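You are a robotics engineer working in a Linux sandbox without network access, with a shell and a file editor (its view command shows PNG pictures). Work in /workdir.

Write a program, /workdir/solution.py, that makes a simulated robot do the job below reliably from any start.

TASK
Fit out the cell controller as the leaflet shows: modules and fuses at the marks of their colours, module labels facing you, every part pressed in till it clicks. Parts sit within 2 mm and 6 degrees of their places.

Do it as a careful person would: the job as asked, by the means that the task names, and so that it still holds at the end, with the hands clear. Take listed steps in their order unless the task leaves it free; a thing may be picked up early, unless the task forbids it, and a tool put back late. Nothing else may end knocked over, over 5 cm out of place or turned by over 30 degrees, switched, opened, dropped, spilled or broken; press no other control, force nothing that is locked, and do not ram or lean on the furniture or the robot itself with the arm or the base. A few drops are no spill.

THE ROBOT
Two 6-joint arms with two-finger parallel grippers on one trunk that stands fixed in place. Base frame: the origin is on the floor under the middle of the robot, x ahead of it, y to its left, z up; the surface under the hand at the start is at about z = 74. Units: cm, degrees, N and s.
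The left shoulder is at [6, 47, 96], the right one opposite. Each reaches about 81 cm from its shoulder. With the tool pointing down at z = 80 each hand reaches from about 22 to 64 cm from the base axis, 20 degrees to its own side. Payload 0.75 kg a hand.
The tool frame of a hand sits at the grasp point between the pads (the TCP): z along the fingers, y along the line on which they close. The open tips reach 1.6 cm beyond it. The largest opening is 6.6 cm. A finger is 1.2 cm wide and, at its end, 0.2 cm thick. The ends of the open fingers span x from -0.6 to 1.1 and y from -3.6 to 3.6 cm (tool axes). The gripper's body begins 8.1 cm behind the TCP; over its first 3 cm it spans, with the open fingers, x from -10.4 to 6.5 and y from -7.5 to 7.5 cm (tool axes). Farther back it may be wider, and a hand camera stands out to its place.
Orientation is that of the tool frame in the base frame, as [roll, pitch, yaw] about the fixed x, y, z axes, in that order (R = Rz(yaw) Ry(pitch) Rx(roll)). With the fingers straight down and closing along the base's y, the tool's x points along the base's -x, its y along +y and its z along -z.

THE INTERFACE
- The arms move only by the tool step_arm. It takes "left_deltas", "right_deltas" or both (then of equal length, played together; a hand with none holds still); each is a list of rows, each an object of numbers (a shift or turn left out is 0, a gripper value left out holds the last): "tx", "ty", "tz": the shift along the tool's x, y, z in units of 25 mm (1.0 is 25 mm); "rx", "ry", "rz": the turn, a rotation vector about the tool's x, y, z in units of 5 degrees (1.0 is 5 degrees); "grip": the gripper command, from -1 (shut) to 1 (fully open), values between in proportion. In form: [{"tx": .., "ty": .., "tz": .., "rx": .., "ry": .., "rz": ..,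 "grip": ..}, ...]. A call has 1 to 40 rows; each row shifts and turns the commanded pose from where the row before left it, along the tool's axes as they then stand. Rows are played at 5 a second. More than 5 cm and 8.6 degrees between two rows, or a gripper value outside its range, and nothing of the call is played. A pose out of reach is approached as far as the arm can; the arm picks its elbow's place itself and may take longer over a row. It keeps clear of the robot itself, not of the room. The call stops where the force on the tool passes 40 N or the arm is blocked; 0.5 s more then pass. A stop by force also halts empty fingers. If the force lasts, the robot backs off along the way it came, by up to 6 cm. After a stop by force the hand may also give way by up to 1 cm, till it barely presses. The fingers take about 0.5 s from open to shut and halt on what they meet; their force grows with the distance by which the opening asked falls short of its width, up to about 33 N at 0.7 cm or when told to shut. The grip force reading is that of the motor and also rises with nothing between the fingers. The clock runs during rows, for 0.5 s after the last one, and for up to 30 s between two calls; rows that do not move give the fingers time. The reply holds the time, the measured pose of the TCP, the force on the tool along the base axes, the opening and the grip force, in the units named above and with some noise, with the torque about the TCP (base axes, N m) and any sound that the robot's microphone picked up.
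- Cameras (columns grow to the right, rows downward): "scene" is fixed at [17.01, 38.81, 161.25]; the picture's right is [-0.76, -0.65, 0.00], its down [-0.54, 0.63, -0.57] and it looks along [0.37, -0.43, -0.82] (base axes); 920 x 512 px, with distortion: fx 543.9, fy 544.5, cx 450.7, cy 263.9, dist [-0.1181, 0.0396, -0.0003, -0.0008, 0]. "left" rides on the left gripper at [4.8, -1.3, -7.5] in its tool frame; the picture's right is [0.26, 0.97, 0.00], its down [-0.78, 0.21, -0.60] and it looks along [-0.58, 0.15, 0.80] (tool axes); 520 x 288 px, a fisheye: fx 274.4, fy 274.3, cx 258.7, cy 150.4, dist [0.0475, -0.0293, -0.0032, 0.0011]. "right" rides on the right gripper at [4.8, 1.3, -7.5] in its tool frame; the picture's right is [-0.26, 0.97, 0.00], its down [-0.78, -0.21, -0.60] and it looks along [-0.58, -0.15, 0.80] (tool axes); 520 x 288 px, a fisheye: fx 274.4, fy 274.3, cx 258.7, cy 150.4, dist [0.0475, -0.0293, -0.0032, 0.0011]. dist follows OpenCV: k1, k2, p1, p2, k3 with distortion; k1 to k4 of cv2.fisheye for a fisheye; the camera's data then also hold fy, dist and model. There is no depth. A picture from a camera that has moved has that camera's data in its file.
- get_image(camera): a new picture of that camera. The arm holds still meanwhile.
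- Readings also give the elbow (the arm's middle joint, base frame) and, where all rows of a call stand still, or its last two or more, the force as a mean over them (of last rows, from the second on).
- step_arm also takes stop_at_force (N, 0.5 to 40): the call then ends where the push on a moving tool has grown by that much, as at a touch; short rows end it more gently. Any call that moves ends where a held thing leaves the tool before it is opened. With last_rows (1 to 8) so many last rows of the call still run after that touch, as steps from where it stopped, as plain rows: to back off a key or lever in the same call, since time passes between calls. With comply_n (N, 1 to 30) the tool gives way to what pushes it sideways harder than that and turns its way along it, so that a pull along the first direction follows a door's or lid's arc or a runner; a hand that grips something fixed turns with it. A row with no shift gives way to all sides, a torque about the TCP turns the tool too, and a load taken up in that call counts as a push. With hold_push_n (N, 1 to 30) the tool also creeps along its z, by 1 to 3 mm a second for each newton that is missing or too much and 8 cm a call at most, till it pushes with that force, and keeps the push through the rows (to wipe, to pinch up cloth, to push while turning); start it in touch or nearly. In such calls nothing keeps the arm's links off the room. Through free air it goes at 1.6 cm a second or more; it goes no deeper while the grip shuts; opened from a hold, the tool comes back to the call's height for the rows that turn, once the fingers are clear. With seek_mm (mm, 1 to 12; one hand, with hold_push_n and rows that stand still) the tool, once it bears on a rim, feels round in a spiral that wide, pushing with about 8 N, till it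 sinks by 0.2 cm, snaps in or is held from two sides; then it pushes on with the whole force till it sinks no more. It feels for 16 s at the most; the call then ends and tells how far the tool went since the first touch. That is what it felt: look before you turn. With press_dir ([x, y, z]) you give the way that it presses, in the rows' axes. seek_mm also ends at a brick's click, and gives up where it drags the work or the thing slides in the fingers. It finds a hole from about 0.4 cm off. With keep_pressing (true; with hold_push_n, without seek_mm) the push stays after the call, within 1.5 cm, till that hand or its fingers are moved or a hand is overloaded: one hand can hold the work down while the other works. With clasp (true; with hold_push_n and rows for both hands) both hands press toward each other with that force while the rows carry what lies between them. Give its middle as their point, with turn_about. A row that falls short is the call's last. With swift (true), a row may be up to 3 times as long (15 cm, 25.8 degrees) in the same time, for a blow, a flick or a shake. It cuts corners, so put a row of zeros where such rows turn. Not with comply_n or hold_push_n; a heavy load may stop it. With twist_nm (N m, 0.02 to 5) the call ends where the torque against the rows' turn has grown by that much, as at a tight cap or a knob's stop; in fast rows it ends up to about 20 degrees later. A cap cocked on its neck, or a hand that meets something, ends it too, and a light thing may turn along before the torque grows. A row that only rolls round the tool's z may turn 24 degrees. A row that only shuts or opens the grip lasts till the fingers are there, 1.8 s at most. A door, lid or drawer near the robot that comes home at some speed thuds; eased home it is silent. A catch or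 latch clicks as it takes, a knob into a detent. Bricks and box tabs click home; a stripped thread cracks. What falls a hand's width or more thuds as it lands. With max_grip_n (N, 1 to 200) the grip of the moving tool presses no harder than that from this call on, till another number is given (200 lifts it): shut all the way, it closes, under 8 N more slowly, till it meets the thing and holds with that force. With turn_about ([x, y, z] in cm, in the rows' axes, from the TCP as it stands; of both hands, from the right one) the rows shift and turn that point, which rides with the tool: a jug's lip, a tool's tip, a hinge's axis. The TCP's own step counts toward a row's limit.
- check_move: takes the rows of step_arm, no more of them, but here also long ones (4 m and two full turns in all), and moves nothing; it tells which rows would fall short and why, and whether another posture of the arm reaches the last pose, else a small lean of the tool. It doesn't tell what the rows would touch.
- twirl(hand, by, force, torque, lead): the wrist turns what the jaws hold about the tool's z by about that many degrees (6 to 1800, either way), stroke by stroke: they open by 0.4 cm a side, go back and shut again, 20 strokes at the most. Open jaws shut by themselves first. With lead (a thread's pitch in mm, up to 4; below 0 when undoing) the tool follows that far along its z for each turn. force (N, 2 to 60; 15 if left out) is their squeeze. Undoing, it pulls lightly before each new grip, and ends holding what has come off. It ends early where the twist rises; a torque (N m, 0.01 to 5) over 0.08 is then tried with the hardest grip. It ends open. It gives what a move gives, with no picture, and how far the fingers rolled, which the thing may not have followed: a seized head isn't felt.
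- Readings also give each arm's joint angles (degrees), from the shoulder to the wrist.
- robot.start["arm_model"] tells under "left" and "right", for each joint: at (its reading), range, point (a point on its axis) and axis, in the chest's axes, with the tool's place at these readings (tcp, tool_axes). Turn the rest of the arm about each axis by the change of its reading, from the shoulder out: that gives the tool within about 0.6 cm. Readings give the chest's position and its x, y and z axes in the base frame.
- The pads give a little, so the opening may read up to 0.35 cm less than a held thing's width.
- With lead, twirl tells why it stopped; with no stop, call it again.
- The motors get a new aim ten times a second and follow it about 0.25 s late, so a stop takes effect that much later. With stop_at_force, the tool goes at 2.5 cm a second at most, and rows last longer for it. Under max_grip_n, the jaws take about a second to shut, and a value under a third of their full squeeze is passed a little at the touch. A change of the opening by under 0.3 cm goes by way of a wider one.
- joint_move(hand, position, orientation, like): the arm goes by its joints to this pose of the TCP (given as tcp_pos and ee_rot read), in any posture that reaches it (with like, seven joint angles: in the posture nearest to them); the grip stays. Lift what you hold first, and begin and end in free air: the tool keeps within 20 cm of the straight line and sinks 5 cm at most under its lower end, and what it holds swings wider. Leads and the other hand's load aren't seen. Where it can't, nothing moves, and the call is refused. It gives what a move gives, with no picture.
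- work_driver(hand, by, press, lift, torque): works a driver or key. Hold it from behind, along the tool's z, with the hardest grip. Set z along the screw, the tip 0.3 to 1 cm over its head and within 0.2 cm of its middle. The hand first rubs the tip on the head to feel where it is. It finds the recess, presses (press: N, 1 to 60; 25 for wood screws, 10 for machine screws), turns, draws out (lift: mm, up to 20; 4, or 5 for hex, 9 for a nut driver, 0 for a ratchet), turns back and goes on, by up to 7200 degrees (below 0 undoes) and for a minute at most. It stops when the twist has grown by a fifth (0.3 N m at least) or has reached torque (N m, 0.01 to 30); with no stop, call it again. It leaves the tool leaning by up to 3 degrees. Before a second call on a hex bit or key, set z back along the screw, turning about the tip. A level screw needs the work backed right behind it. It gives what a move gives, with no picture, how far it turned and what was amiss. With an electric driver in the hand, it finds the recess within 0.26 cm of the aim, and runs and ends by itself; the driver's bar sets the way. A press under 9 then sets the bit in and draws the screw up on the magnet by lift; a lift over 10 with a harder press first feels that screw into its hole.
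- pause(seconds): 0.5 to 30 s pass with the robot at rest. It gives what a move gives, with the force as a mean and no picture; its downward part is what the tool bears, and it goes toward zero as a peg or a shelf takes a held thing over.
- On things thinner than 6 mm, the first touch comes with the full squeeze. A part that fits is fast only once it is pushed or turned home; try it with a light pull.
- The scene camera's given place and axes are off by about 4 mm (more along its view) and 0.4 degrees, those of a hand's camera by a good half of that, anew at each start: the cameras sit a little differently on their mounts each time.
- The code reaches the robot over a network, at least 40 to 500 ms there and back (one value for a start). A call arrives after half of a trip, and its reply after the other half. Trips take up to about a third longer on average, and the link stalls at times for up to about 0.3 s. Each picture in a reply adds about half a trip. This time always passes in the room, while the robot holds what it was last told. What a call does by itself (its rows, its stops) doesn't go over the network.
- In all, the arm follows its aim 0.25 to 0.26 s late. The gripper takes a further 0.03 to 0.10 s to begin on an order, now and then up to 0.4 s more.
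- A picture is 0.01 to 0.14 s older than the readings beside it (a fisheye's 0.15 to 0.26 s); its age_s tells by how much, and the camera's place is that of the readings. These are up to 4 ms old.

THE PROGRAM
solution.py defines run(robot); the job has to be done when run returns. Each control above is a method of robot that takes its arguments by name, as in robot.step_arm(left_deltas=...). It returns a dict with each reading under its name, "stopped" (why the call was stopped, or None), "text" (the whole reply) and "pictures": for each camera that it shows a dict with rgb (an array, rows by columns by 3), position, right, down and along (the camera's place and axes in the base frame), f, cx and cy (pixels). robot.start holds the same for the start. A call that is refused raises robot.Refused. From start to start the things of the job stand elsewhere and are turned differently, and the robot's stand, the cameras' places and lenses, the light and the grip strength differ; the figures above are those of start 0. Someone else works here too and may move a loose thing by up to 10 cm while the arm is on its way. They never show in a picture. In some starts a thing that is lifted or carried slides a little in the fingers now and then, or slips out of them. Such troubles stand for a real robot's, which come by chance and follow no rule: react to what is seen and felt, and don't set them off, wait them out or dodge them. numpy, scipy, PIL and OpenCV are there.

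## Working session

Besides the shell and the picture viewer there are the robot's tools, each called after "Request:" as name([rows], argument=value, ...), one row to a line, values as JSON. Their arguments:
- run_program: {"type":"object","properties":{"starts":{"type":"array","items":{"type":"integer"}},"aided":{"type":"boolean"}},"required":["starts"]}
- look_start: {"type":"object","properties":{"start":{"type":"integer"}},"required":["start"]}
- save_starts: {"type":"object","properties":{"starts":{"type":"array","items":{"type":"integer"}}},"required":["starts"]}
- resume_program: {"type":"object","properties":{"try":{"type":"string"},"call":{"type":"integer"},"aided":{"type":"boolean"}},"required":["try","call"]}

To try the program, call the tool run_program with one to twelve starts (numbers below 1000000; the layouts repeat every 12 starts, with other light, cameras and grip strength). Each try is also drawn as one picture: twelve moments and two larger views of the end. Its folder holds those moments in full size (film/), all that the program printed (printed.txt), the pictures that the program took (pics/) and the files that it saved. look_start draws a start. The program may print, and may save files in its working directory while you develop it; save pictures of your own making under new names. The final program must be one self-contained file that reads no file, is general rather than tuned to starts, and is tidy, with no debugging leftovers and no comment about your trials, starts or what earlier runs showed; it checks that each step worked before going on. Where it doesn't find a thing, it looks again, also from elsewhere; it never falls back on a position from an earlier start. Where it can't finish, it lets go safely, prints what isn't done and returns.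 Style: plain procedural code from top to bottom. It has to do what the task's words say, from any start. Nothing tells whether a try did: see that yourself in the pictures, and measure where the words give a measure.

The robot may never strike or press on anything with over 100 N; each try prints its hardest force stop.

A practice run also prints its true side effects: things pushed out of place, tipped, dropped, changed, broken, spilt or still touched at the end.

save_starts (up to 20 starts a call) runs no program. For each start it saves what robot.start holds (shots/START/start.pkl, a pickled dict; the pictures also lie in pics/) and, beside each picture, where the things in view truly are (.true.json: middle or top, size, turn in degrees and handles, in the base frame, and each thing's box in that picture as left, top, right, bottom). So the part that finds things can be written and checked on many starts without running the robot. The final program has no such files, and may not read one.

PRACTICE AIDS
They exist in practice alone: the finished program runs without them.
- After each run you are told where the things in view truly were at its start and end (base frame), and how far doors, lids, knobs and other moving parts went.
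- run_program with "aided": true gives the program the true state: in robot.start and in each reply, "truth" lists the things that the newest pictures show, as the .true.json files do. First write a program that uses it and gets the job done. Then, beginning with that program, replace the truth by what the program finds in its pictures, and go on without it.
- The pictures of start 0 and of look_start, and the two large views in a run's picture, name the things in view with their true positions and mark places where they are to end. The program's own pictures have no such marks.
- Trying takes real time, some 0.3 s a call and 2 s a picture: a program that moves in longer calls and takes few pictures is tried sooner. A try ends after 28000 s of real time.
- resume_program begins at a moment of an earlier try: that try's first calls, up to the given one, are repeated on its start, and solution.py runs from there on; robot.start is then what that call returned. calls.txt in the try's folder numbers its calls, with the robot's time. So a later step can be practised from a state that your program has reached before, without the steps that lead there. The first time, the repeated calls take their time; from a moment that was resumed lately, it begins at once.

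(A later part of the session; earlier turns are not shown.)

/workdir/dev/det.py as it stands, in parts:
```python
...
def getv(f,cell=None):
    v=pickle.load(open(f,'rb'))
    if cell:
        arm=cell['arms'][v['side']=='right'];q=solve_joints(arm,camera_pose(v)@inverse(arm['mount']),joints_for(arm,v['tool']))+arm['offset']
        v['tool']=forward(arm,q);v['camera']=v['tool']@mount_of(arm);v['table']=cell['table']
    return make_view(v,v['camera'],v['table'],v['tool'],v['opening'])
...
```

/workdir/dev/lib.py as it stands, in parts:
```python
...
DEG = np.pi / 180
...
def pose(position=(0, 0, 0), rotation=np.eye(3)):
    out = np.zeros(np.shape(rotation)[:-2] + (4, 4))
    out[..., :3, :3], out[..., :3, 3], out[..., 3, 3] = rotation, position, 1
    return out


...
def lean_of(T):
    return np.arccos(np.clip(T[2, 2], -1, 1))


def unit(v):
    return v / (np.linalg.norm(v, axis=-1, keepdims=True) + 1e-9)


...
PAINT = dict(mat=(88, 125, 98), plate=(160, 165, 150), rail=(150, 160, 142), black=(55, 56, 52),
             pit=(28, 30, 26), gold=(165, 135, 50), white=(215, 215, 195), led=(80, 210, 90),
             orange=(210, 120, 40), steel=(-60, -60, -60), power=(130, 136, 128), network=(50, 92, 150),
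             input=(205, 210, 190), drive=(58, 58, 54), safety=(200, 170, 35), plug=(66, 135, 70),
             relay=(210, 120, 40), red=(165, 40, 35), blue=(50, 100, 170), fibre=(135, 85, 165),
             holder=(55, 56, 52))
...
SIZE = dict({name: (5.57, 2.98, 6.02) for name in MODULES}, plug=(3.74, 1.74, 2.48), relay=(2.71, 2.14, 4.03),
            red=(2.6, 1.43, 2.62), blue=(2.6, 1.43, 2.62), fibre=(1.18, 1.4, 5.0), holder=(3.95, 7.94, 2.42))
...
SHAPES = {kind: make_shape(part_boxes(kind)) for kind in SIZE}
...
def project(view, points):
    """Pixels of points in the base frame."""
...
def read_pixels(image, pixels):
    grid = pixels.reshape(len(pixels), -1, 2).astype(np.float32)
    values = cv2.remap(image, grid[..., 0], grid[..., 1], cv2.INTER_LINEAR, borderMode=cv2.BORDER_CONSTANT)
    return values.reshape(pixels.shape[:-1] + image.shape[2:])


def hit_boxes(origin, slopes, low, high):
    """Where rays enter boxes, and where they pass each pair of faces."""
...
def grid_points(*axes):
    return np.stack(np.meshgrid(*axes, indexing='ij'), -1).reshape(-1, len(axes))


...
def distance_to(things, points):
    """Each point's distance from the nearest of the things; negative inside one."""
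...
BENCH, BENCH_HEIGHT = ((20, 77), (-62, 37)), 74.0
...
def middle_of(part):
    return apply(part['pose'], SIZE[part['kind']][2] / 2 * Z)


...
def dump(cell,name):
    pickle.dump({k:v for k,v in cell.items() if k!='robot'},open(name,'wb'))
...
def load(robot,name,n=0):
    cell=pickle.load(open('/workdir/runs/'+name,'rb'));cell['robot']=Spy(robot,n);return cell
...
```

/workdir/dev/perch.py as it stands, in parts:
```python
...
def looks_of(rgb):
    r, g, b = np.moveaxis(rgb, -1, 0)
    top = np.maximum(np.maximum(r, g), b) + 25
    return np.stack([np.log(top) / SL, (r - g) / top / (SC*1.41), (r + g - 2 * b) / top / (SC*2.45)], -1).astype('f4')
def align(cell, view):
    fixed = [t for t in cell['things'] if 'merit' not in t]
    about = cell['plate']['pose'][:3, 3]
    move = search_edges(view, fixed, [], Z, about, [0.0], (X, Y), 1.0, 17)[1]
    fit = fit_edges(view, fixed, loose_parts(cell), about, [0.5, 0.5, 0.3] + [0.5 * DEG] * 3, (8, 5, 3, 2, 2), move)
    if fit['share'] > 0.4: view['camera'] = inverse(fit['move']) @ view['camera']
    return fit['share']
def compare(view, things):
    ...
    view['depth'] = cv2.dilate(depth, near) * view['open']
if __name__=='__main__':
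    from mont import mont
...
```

View /workdir/v/a.png

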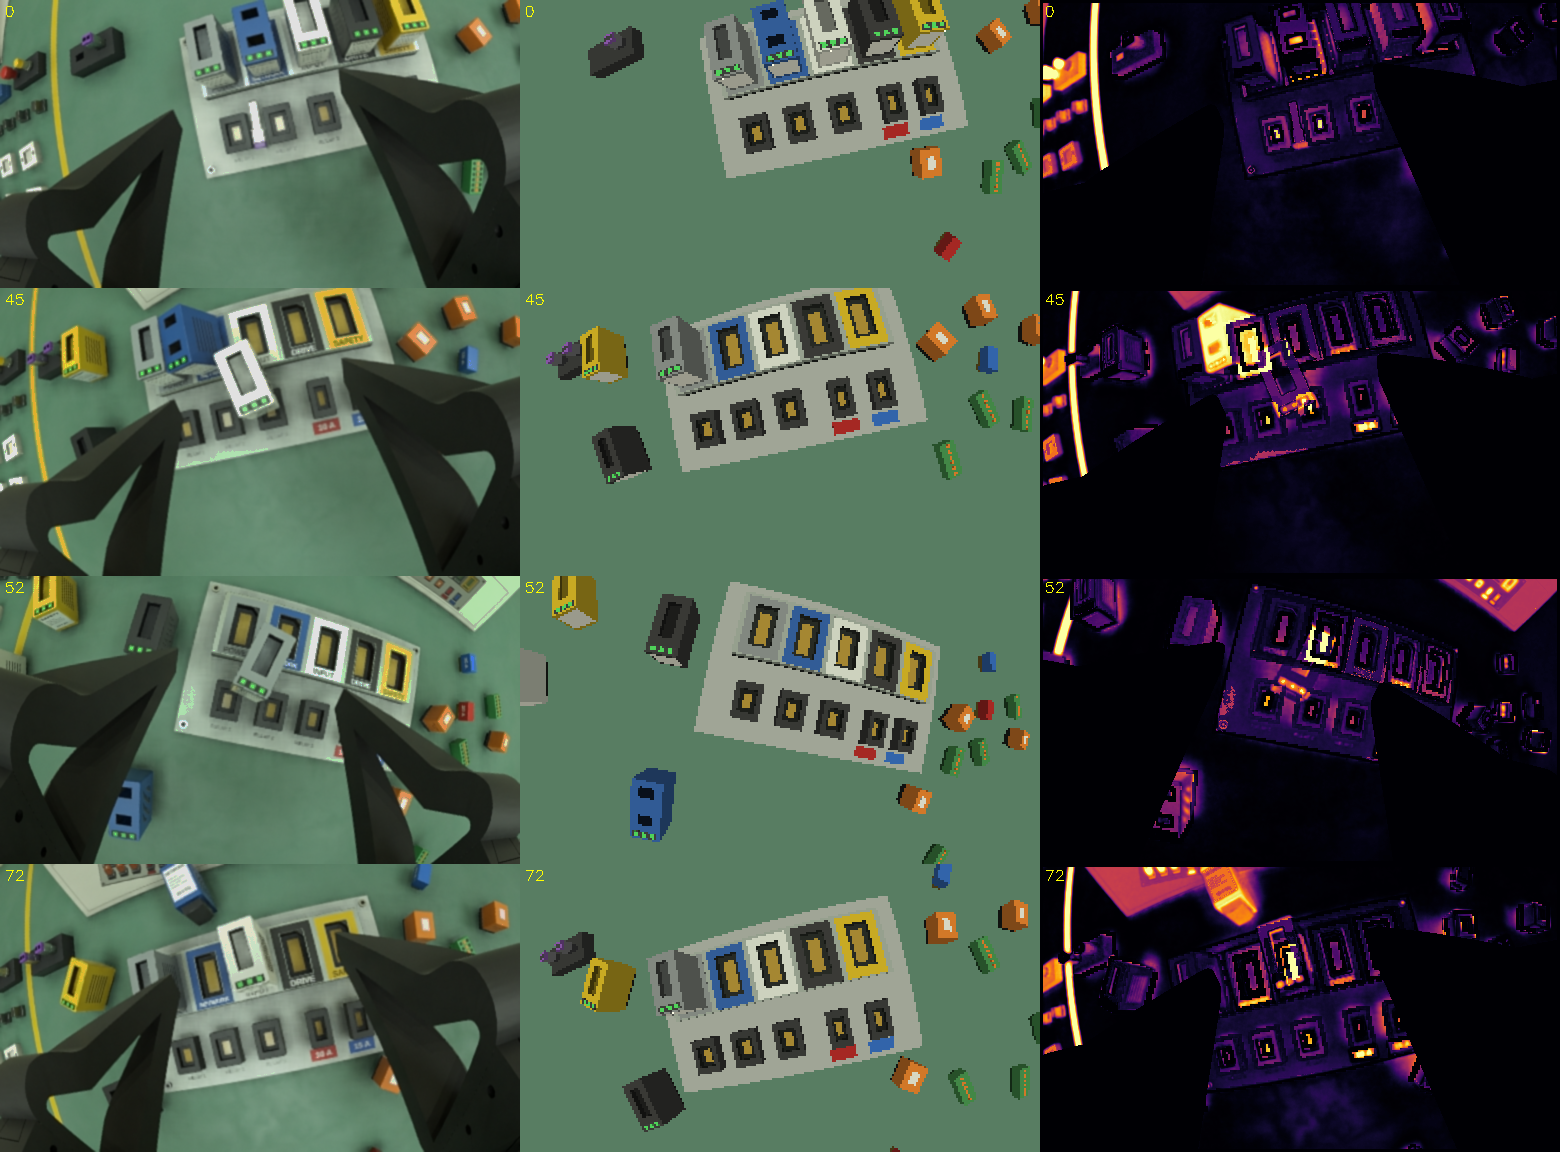

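```bash
cd /workdir/dev; python3 - <<'EOF'
s=open('perch.py').read()
s=s[:s.index("if __name__")]
s+='''
def skin_of(kind, count=5.5):
    """Points spread evenly over a part's skin, about its middle, with their normals and colours."""
    shape, size = SHAPES[kind], np.array(SIZE[kind])
    pitch = size.prod() ** (1 / 3) / count
    rows = []
    for normal in (X, Y, Z, -X, -Y, -Z):
        counts = np.where(normal == 0, np.ceil(size / pitch), 1).astype(int)
        starts = grid_points(*((np.arange(n) + 0.5) / n - 0.5 for n in counts)) * size + normal * size
        enter = hit_boxes(starts[:, None] + size[2] / 2 * Z, np.tile(1 / (1e-9 - normal), (len(starts), 1)), shape['low'], shape['high'])[0]
        depth = np.minimum(enter.min(1), abs(normal @ size) / 2 + 0.9)
        area = np.prod(np.where(normal == 0, size, 1)) / len(starts)
        rows.append(np.c_[starts - depth[:, None] * normal, np.tile(normal * area, (len(starts), 1)), shape['colour'][enter.argmin(1)]][np.isfinite(enter.min(1))])
    return np.hsplit(np.vstack(rows).astype('f4'), 3)
def gains(views, skin, places, turns):
    points, normals, colours = skin
    T = np.swapaxes(turns, 1, 2).astype('f4')
    points, normals = points @ T + places[:, None].astype('f4'), normals @ T
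    expected = looks_of(abs(colours) * (0.65 + 0.35 * unit(normals)[..., 2:]))
    steel = colours[:, 0] < 0
    total = 0
    for view in views:
        rays = view['camera'][:3, 3].astype('f4') - points
        distance = np.linalg.norm(rays, axis=-1)
        area = (normals * rays).sum(-1) / distance
        i, j = np.nonzero(area > 0)
        pixels = project(view, points[i, j])
        pixels=np.pad(pixels,((0,-len(pixels)%1000),(0,0))).reshape(-1,1000,2)
        seen, depth = (read_pixels(view[k], pixels).reshape(-1,*view[k].shape[2:])[:len(i)] for k in ('seen','depth'))
        off = (seen[:, :3] - expected[i, j]) ** 2
        misfit = np.log1p(np.where(steel[j], 0.7, off[:, 0]) + off[:, 1] + off[:, 2])
        total = total + np.bincount(i, area[i, j] * (distance[i, j] < depth + 0.3) * (seen[:, 3] - misfit + BONUS), len(places))
    return total
BONUS=0.25
def seeds(views, kind, table):
    points = grid_points(*(np.arange(low, high, 0.6) for low, high in BENCH), table + np.arange(0.7, 11, 0.8))
    points = points.reshape(-1, len(np.arange(0.7, 11, 0.8)), 3)
    paints = np.multiply.outer([0.6, 1.0], PAINT[kind])
    total = 0
    for view in views:
        misfit = np.log1p(((view['seen'][..., None, :3] - looks_of(paints)) ** 2).sum(-1).min(-1))
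        gain = cv2.blur(np.clip(view['seen'][..., 3] - misfit, -0.7, 1.5) * view['open'], (5, 5))
        pixels = project(view, points)
        total = total + read_pixels(gain, pixels) * (np.linalg.norm(points - view['camera'][:3, 3], axis=-1) < read_pixels(view['depth'], pixels))
    return points.reshape(-1, 3), total.ravel()
def sweep(views, kind, spot, rng):
    skin, size = skin_of(kind), max(SIZE[kind])
    places, turns = spot + rng.normal(size=(3000, 3)) * (0.45 if kind=='fibre' else 0.2) * size, Rotation.random(3000, random_state=rng).as_matrix()
    if kind=='fibre': places=spot-turns[:,:,2]*2.2+rng.normal(size=(3000,3))*.3
    score = gains(views, skin, places, turns)
    for keep, step in ((300, 1), (200, .8), (150, .7), (100, .6), (60, .5), (50, .4), (40, .3), (30, .25), (30, .2), (20, .15), (20, .1)):
        best = np.argsort(-score)[:keep]
        places, turns, score = places[best], turns[best], score[best]
        n = 900 // keep
        p2 = np.repeat(places, n, 0) + rng.normal(size=(keep * n, 3)) * 0.12 * size * step
        t2 = Rotation.from_rotvec(rng.normal(size=(keep * n, 3)) * 18 * DEG * step).as_matrix() @ np.repeat(turns, n, 0)
        s2 = gains(views, skin, p2, t2)
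        i = s2.reshape(keep, n).argmax(1) + n * np.arange(keep)
        better = s2[i] > score
        places[better], turns[better], score[better] = p2[i][better], t2[i][better], s2[i][better]
    best = np.argsort(-score)
    return [(score[i], pose(places[i], turns[i]) @ pose(-SIZE[kind][2] / 2 * Z)) for i in best]
def find_any(cell, views, kind, near):
    rng = np.random.default_rng(0)
    points, gain = seeds(views, kind, cell['table'])
    gain -= 0.02*np.linalg.norm((points - near)[:, :2], axis=1)
    gain[(distance_to(list(cell['zones'].values()), points) < 0)|(points[:,1]>30)] = -9
    found = []
    for _ in range(3):
        spot = points[gain.argmax()]
        gain[np.linalg.norm(points - spot, axis=1) < 0.5 * max(SIZE[kind]) + 1] = -9
        found.append(sweep(views, kind, spot, rng))
    return found
def prep(c, extra=()):
    cell=pickle.load(open(c['cell'],'rb'));V=[getv(f) for f in c['views']]
    cell['things']+=list(extra)
    for v in V: align(cell,v);compare(v,cell['things'])
    return cell,V
def one(i):
    c=C[i];cell,V=prep(c);t=time.time();F=find_any(cell,V,c['kind'],c['near']);dt=time.time()-t
    T=c['truth'];R=[]
    for f in F:
        p=dict(kind=c['kind'],pose=f[0][1]);R.append(f"{f[0][0]:.1f} d{np.linalg.norm(middle_of(p)-T['centre']):.1f} t{lean_of(p['pose'])/DEG:.0f}")
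    print(i,c['kind'],'tilt',T['tilt'],' | '.join(R),f'{dt:.0f}s',flush=True)
    return F
C=pickle.load(open('drops.pkl','rb'))
if __name__=='__main__':
    I=list(map(int,sys.argv[1:])) or range(len(C))
    pickle.dump(dict(zip(I,Pool(2).map(one,I,1))),open('perch.pkl','wb'))
'''
open('perch.py','w').write(s)
EOF
export OMP_NUM_THREADS=1 OPENBLAS_NUM_THREADS=1; time python3 perch.py | sort -n
```

```text
0 fibre tilt 89 5.4 d0.6 t89 | 2.0 d4.6 t158 | 1.0 d15.2 t178 3s
1 fibre tilt 89 2.3 d5.7 t171 | 13.7 d0.4 t86 | -0.2 d14.9 t170 3s
2 plug tilt 0 34.8 d0.5 t1 | 34.7 d0.5 t2 | 34.9 d0.5 t1 3s
3 plug tilt 127 71.2 d1.1 t50 | 71.2 d1.4 t51 | 34.8 d7.9 t3 3s
4 plug tilt 90 55.1 d16.4 t53 | 40.1 d1.0 t39 | 42.6 d22.5 t1 3s
5 plug tilt 0 35.3 d0.6 t12 | 48.5 d9.8 t38 | 65.2 d12.0 t57 3s
6 relay tilt 2 39.6 d0.8 t5 | 35.4 d0.8 t8 | 39.4 d0.9 t5 3s
7 relay tilt 90 46.4 d12.7 t9 | 13.3 d26.3 t88 | 13.3 d28.3 t86 3s
8 relay tilt 19 60.2 d0.7 t19 | 60.3 d0.7 t19 | 45.7 d10.1 t4 3s
9 red tilt 141 17.9 d5.2 t151 | 23.2 d14.7 t166 | 24.2 d14.4 t159 3s
10 blue tilt 90 21.5 d0.7 t95 | 18.6 d1.0 t98 | 21.6 d0.7 t94 3s
11 fibre tilt 87 26.1 d1.3 t67 | 30.0 d1.3 t122 | 29.2 d1.4 t135 3s
12 fibre tilt 87 6.6 d0.8 t125 | 25.6 d10.5 t124 | 28.6 d10.4 t87 3s
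13 plug tilt 90 4.3 d18.0 t93 | 9.9 d0.2 t26 | 4.3 d18.0 t93 3s
14 plug tilt 0 24.2 d0.5 t1 | 3.4 d6.6 t76 | 24.6 d23.3 t72 3s
15 plug tilt 0 35.5 d6.9 t1 | 39.8 d0.3 t6 | 37.6 d1.0 t174 3s
16 plug tilt 115 65.1 d0.8 t55 | 64.9 d0.6 t59 | 65.0 d0.6 t58 3s
17 relay tilt 90 13.9 d19.3 t86 | 14.3 d20.3 t86 | 13.8 d24.5 t88 3s
18 relay tilt 90 50.8 d0.3 t101 | 54.5 d0.4 t93 | 15.6 d29.4 t86 3s
19 relay tilt 90 57.0 d12.4 t93 | 47.0 d0.7 t97 | 58.1 d12.5 t90 3s
20 red tilt 90 24.1 d0.3 t84 | 22.1 d0.7 t85 | 28.5 d17.4 t175 3s
21 blue tilt 90 31.6 d0.4 t87 | 23.0 d1.4 t92 | 29.5 d0.4 t91 3s
22 fibre tilt 133 7.0 d3.2 t123 | 7.6 d5.5 t94 | 0.8 d12.9 t101 3s
23 fibre tilt 89 7.1 d3.7 t135 | 2.4 d6.4 t154 | 0.2 d9.4 t168 3s
24 plug tilt 0 25.4 d0.8 t4 | 12.2 d2.8 t28 | 21.6 d1.7 t27 3s
25 plug tilt 90 38.8 d1.0 t29 | 37.3 d0.3 t31 | 29.8 d22.0 t2 3s
26 plug tilt 9 36.5 d0.8 t12 | 47.1 d17.6 t5 | 47.0 d17.6 t2 3s
27 plug tilt 0 49.4 d2.1 t59 | 47.1 d20.0 t1 | 49.2 d2.2 t64 3s
28 relay tilt 90 63.6 d0.9 t92 | 17.4 d18.7 t88 | 17.3 d18.3 t87 3s
29 relay tilt 90 91.7 d24.3 t90 | 96.9 d24.7 t88 | 96.8 d24.8 t89 3s
30 relay tilt 129 94.9 d0.6 t128 | 95.1 d0.5 t127 | 91.4 d21.3 t92 3s
31 red tilt 90 41.3 d0.6 t89 | 40.9 d16.9 t103 | 42.0 d16.9 t101 3s
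32 blue tilt 90 29.0 d0.6 t92 | 29.3 d0.6 t92 | 21.3 d1.1 t66 2s
33 fibre tilt 89 21.1 d1.8 t85 | 21.4 d2.1 t144 | 21.1 d2.3 t141 3s
34 fibre tilt 93 15.3 d0.3 t80 | 12.8 d1.2 t73 | -1.4 d14.1 t173 3s
35 plug tilt 132 82.9 d0.3 t49 | 82.3 d0.3 t52 | 83.2 d0.4 t49 3s
36 plug tilt 30 37.0 d0.5 t36 | 62.5 d7.7 t61 | 62.6 d7.6 t65 3s
37 plug tilt 31 60.6 d0.7 t44 | 60.4 d0.8 t41 | 52.1 d16.0 t78 3s
38 plug tilt 24 47.2 d0.8 t144 | 64.2 d17.3 t77 | 64.9 d17.8 t71 2s
39 relay tilt 180 13.2 d16.6 t87 | 11.9 d17.5 t88 | 7.9 d15.7 t91 3s
40 relay tilt 90 40.9 d0.3 t91 | 36.1 d0.6 t91 | 38.0 d17.3 t174 3s
41 relay tilt 90 41.7 d8.8 t87 | 50.0 d0.4 t92 | 41.5 d8.7 t92 3s
42 red tilt 180 20.0 d17.0 t112 | 20.6 d17.0 t124 | 18.7 d29.4 t133 2s
43 blue tilt 90 16.2 d0.6 t83 | 16.1 d0.4 t87 | -1.0 d3.0 t68 2s
44 network tilt 21 130.1 d1.7 t24 | 133.7 d1.5 t18 | 122.0 d2.4 t107 3s
45 input tilt 0 28.3 d0.3 t95 | 25.2 d8.1 t35 | 20.4 d2.3 t27 3s
46 drive tilt 18 67.2 d3.3 t127 | 70.5 d2.2 t83 | 71.5 d4.5 t75 3s
47 relay tilt 90 73.3 d0.6 t92 | 56.0 d0.9 t100 | 73.0 d0.8 t93 3s
48 relay tilt 90 75.8 d0.5 t91 | 75.8 d0.2 t97 | 19.0 d33.8 t86 3s
49 relay tilt 18 36.6 d0.3 t21 | 36.0 d0.3 t21 | 83.0 d14.7 t91 3s
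50 red tilt 90 24.9 d0.4 t90 | 24.8 d0.3 t90 | 10.0 d3.9 t158 2s
51 blue tilt 141 18.1 d14.8 t23 | 30.0 d16.3 t60 | 34.2 d18.2 t97 2s
52 power tilt 0 32.3 d3.3 t110 | 31.4 d1.1 t124 | 15.7 d11.8 t65 3s
53 network tilt 180 24.1 d1.3 t92 | 22.8 d0.9 t170 | 12.8 d5.5 t136 3s
54 drive tilt 0 60.4 d7.6 t99 | 44.4 d0.7 t118 | 48.8 d3.9 t127 3s
55 relay tilt 90 81.4 d0.6 t96 | 80.4 d0.6 t96 | 23.1 d27.9 t90 3s
56 relay tilt 90 67.2 d10.1 t92 | 82.5 d0.7 t94 | 83.0 d0.8 t95 3s
57 relay tilt 125 76.0 d0.9 t119 | 77.9 d0.7 t124 | 77.2 d0.7 t127 3s
58 red tilt 90 33.1 d9.8 t75 | 36.5 d9.7 t99 | 29.3 d0.7 t92 2s
59 blue tilt 90 12.8 d0.7 t84 | 12.7 d0.6 t87 | 7.5 d1.7 t71 2s
60 fibre tilt 87 22.7 d2.1 t149 | 21.4 d1.7 t101 | 22.7 d2.1 t147 3s
61 fibre tilt 89 10.7 d6.4 t154 | 6.2 d1.9 t127 | 9.1 d7.4 t133 3s
62 plug tilt 90 76.5 d1.0 t37 | 76.5 d0.9 t37 | 74.1 d0.5 t59 3s
63 plug tilt 27 55.1 d0.6 t143 | 55.4 d0.7 t37 | 55.0 d0.6 t62 3s
64 plug tilt 30 52.2 d0.8 t41 | 63.2 d5.1 t25 | 63.5 d5.1 t25 3s
65 plug tilt 0 41.7 d2.6 t65 | 49.0 d3.2 t99 | 64.0 d8.7 t23 3s
66 relay tilt 90 51.3 d1.0 t97 | 51.1 d0.8 t98 | 31.8 d1.8 t10 3s
67 relay tilt 90 77.4 d0.8 t91 | 67.1 d1.4 t100 | 68.4 d0.8 t63 3s
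68 relay tilt 83 53.5 d0.9 t80 | 57.2 d0.7 t87 | 89.7 d8.4 t93 3s
69 red tilt 90 28.9 d0.6 t91 | 29.0 d0.6 t91 | 23.5 d9.2 t75 3s
70 blue tilt 180 7.6 d3.4 t146 | 6.1 d0.6 t177 | -18.0 d5.4 t164 2s
71 network tilt 3 72.5 d1.3 t11 | 71.3 d1.0 t11 | 62.4 d0.7 t7 3s
72 input tilt 4 31.8 d6.3 t39 | 37.5 d0.6 t9 | 22.4 d2.9 t14 3s
73 safety tilt 109 208.4 d1.1 t91 | 207.2 d1.1 t89 | 206.3 d0.9 t86 3s
74 relay tilt 90 79.7 d0.9 t91 | 80.3 d0.7 t92 | 78.6 d1.2 t90 3s
75 relay tilt 90 72.2 d10.8 t91 | 72.4 d10.8 t95 | 52.1 d10.4 t86 3s
76 red tilt 134 22.8 d12.0 t99 | 32.1 d0.7 t130 | 23.1 d11.8 t94 3s
77 blue tilt 121 15.0 d0.3 t109 | 16.3 d0.8 t109 | 4.9 d19.1 t154 3s
real	2m34.181s
user	4m50.294s
sys	0m11.706s
```

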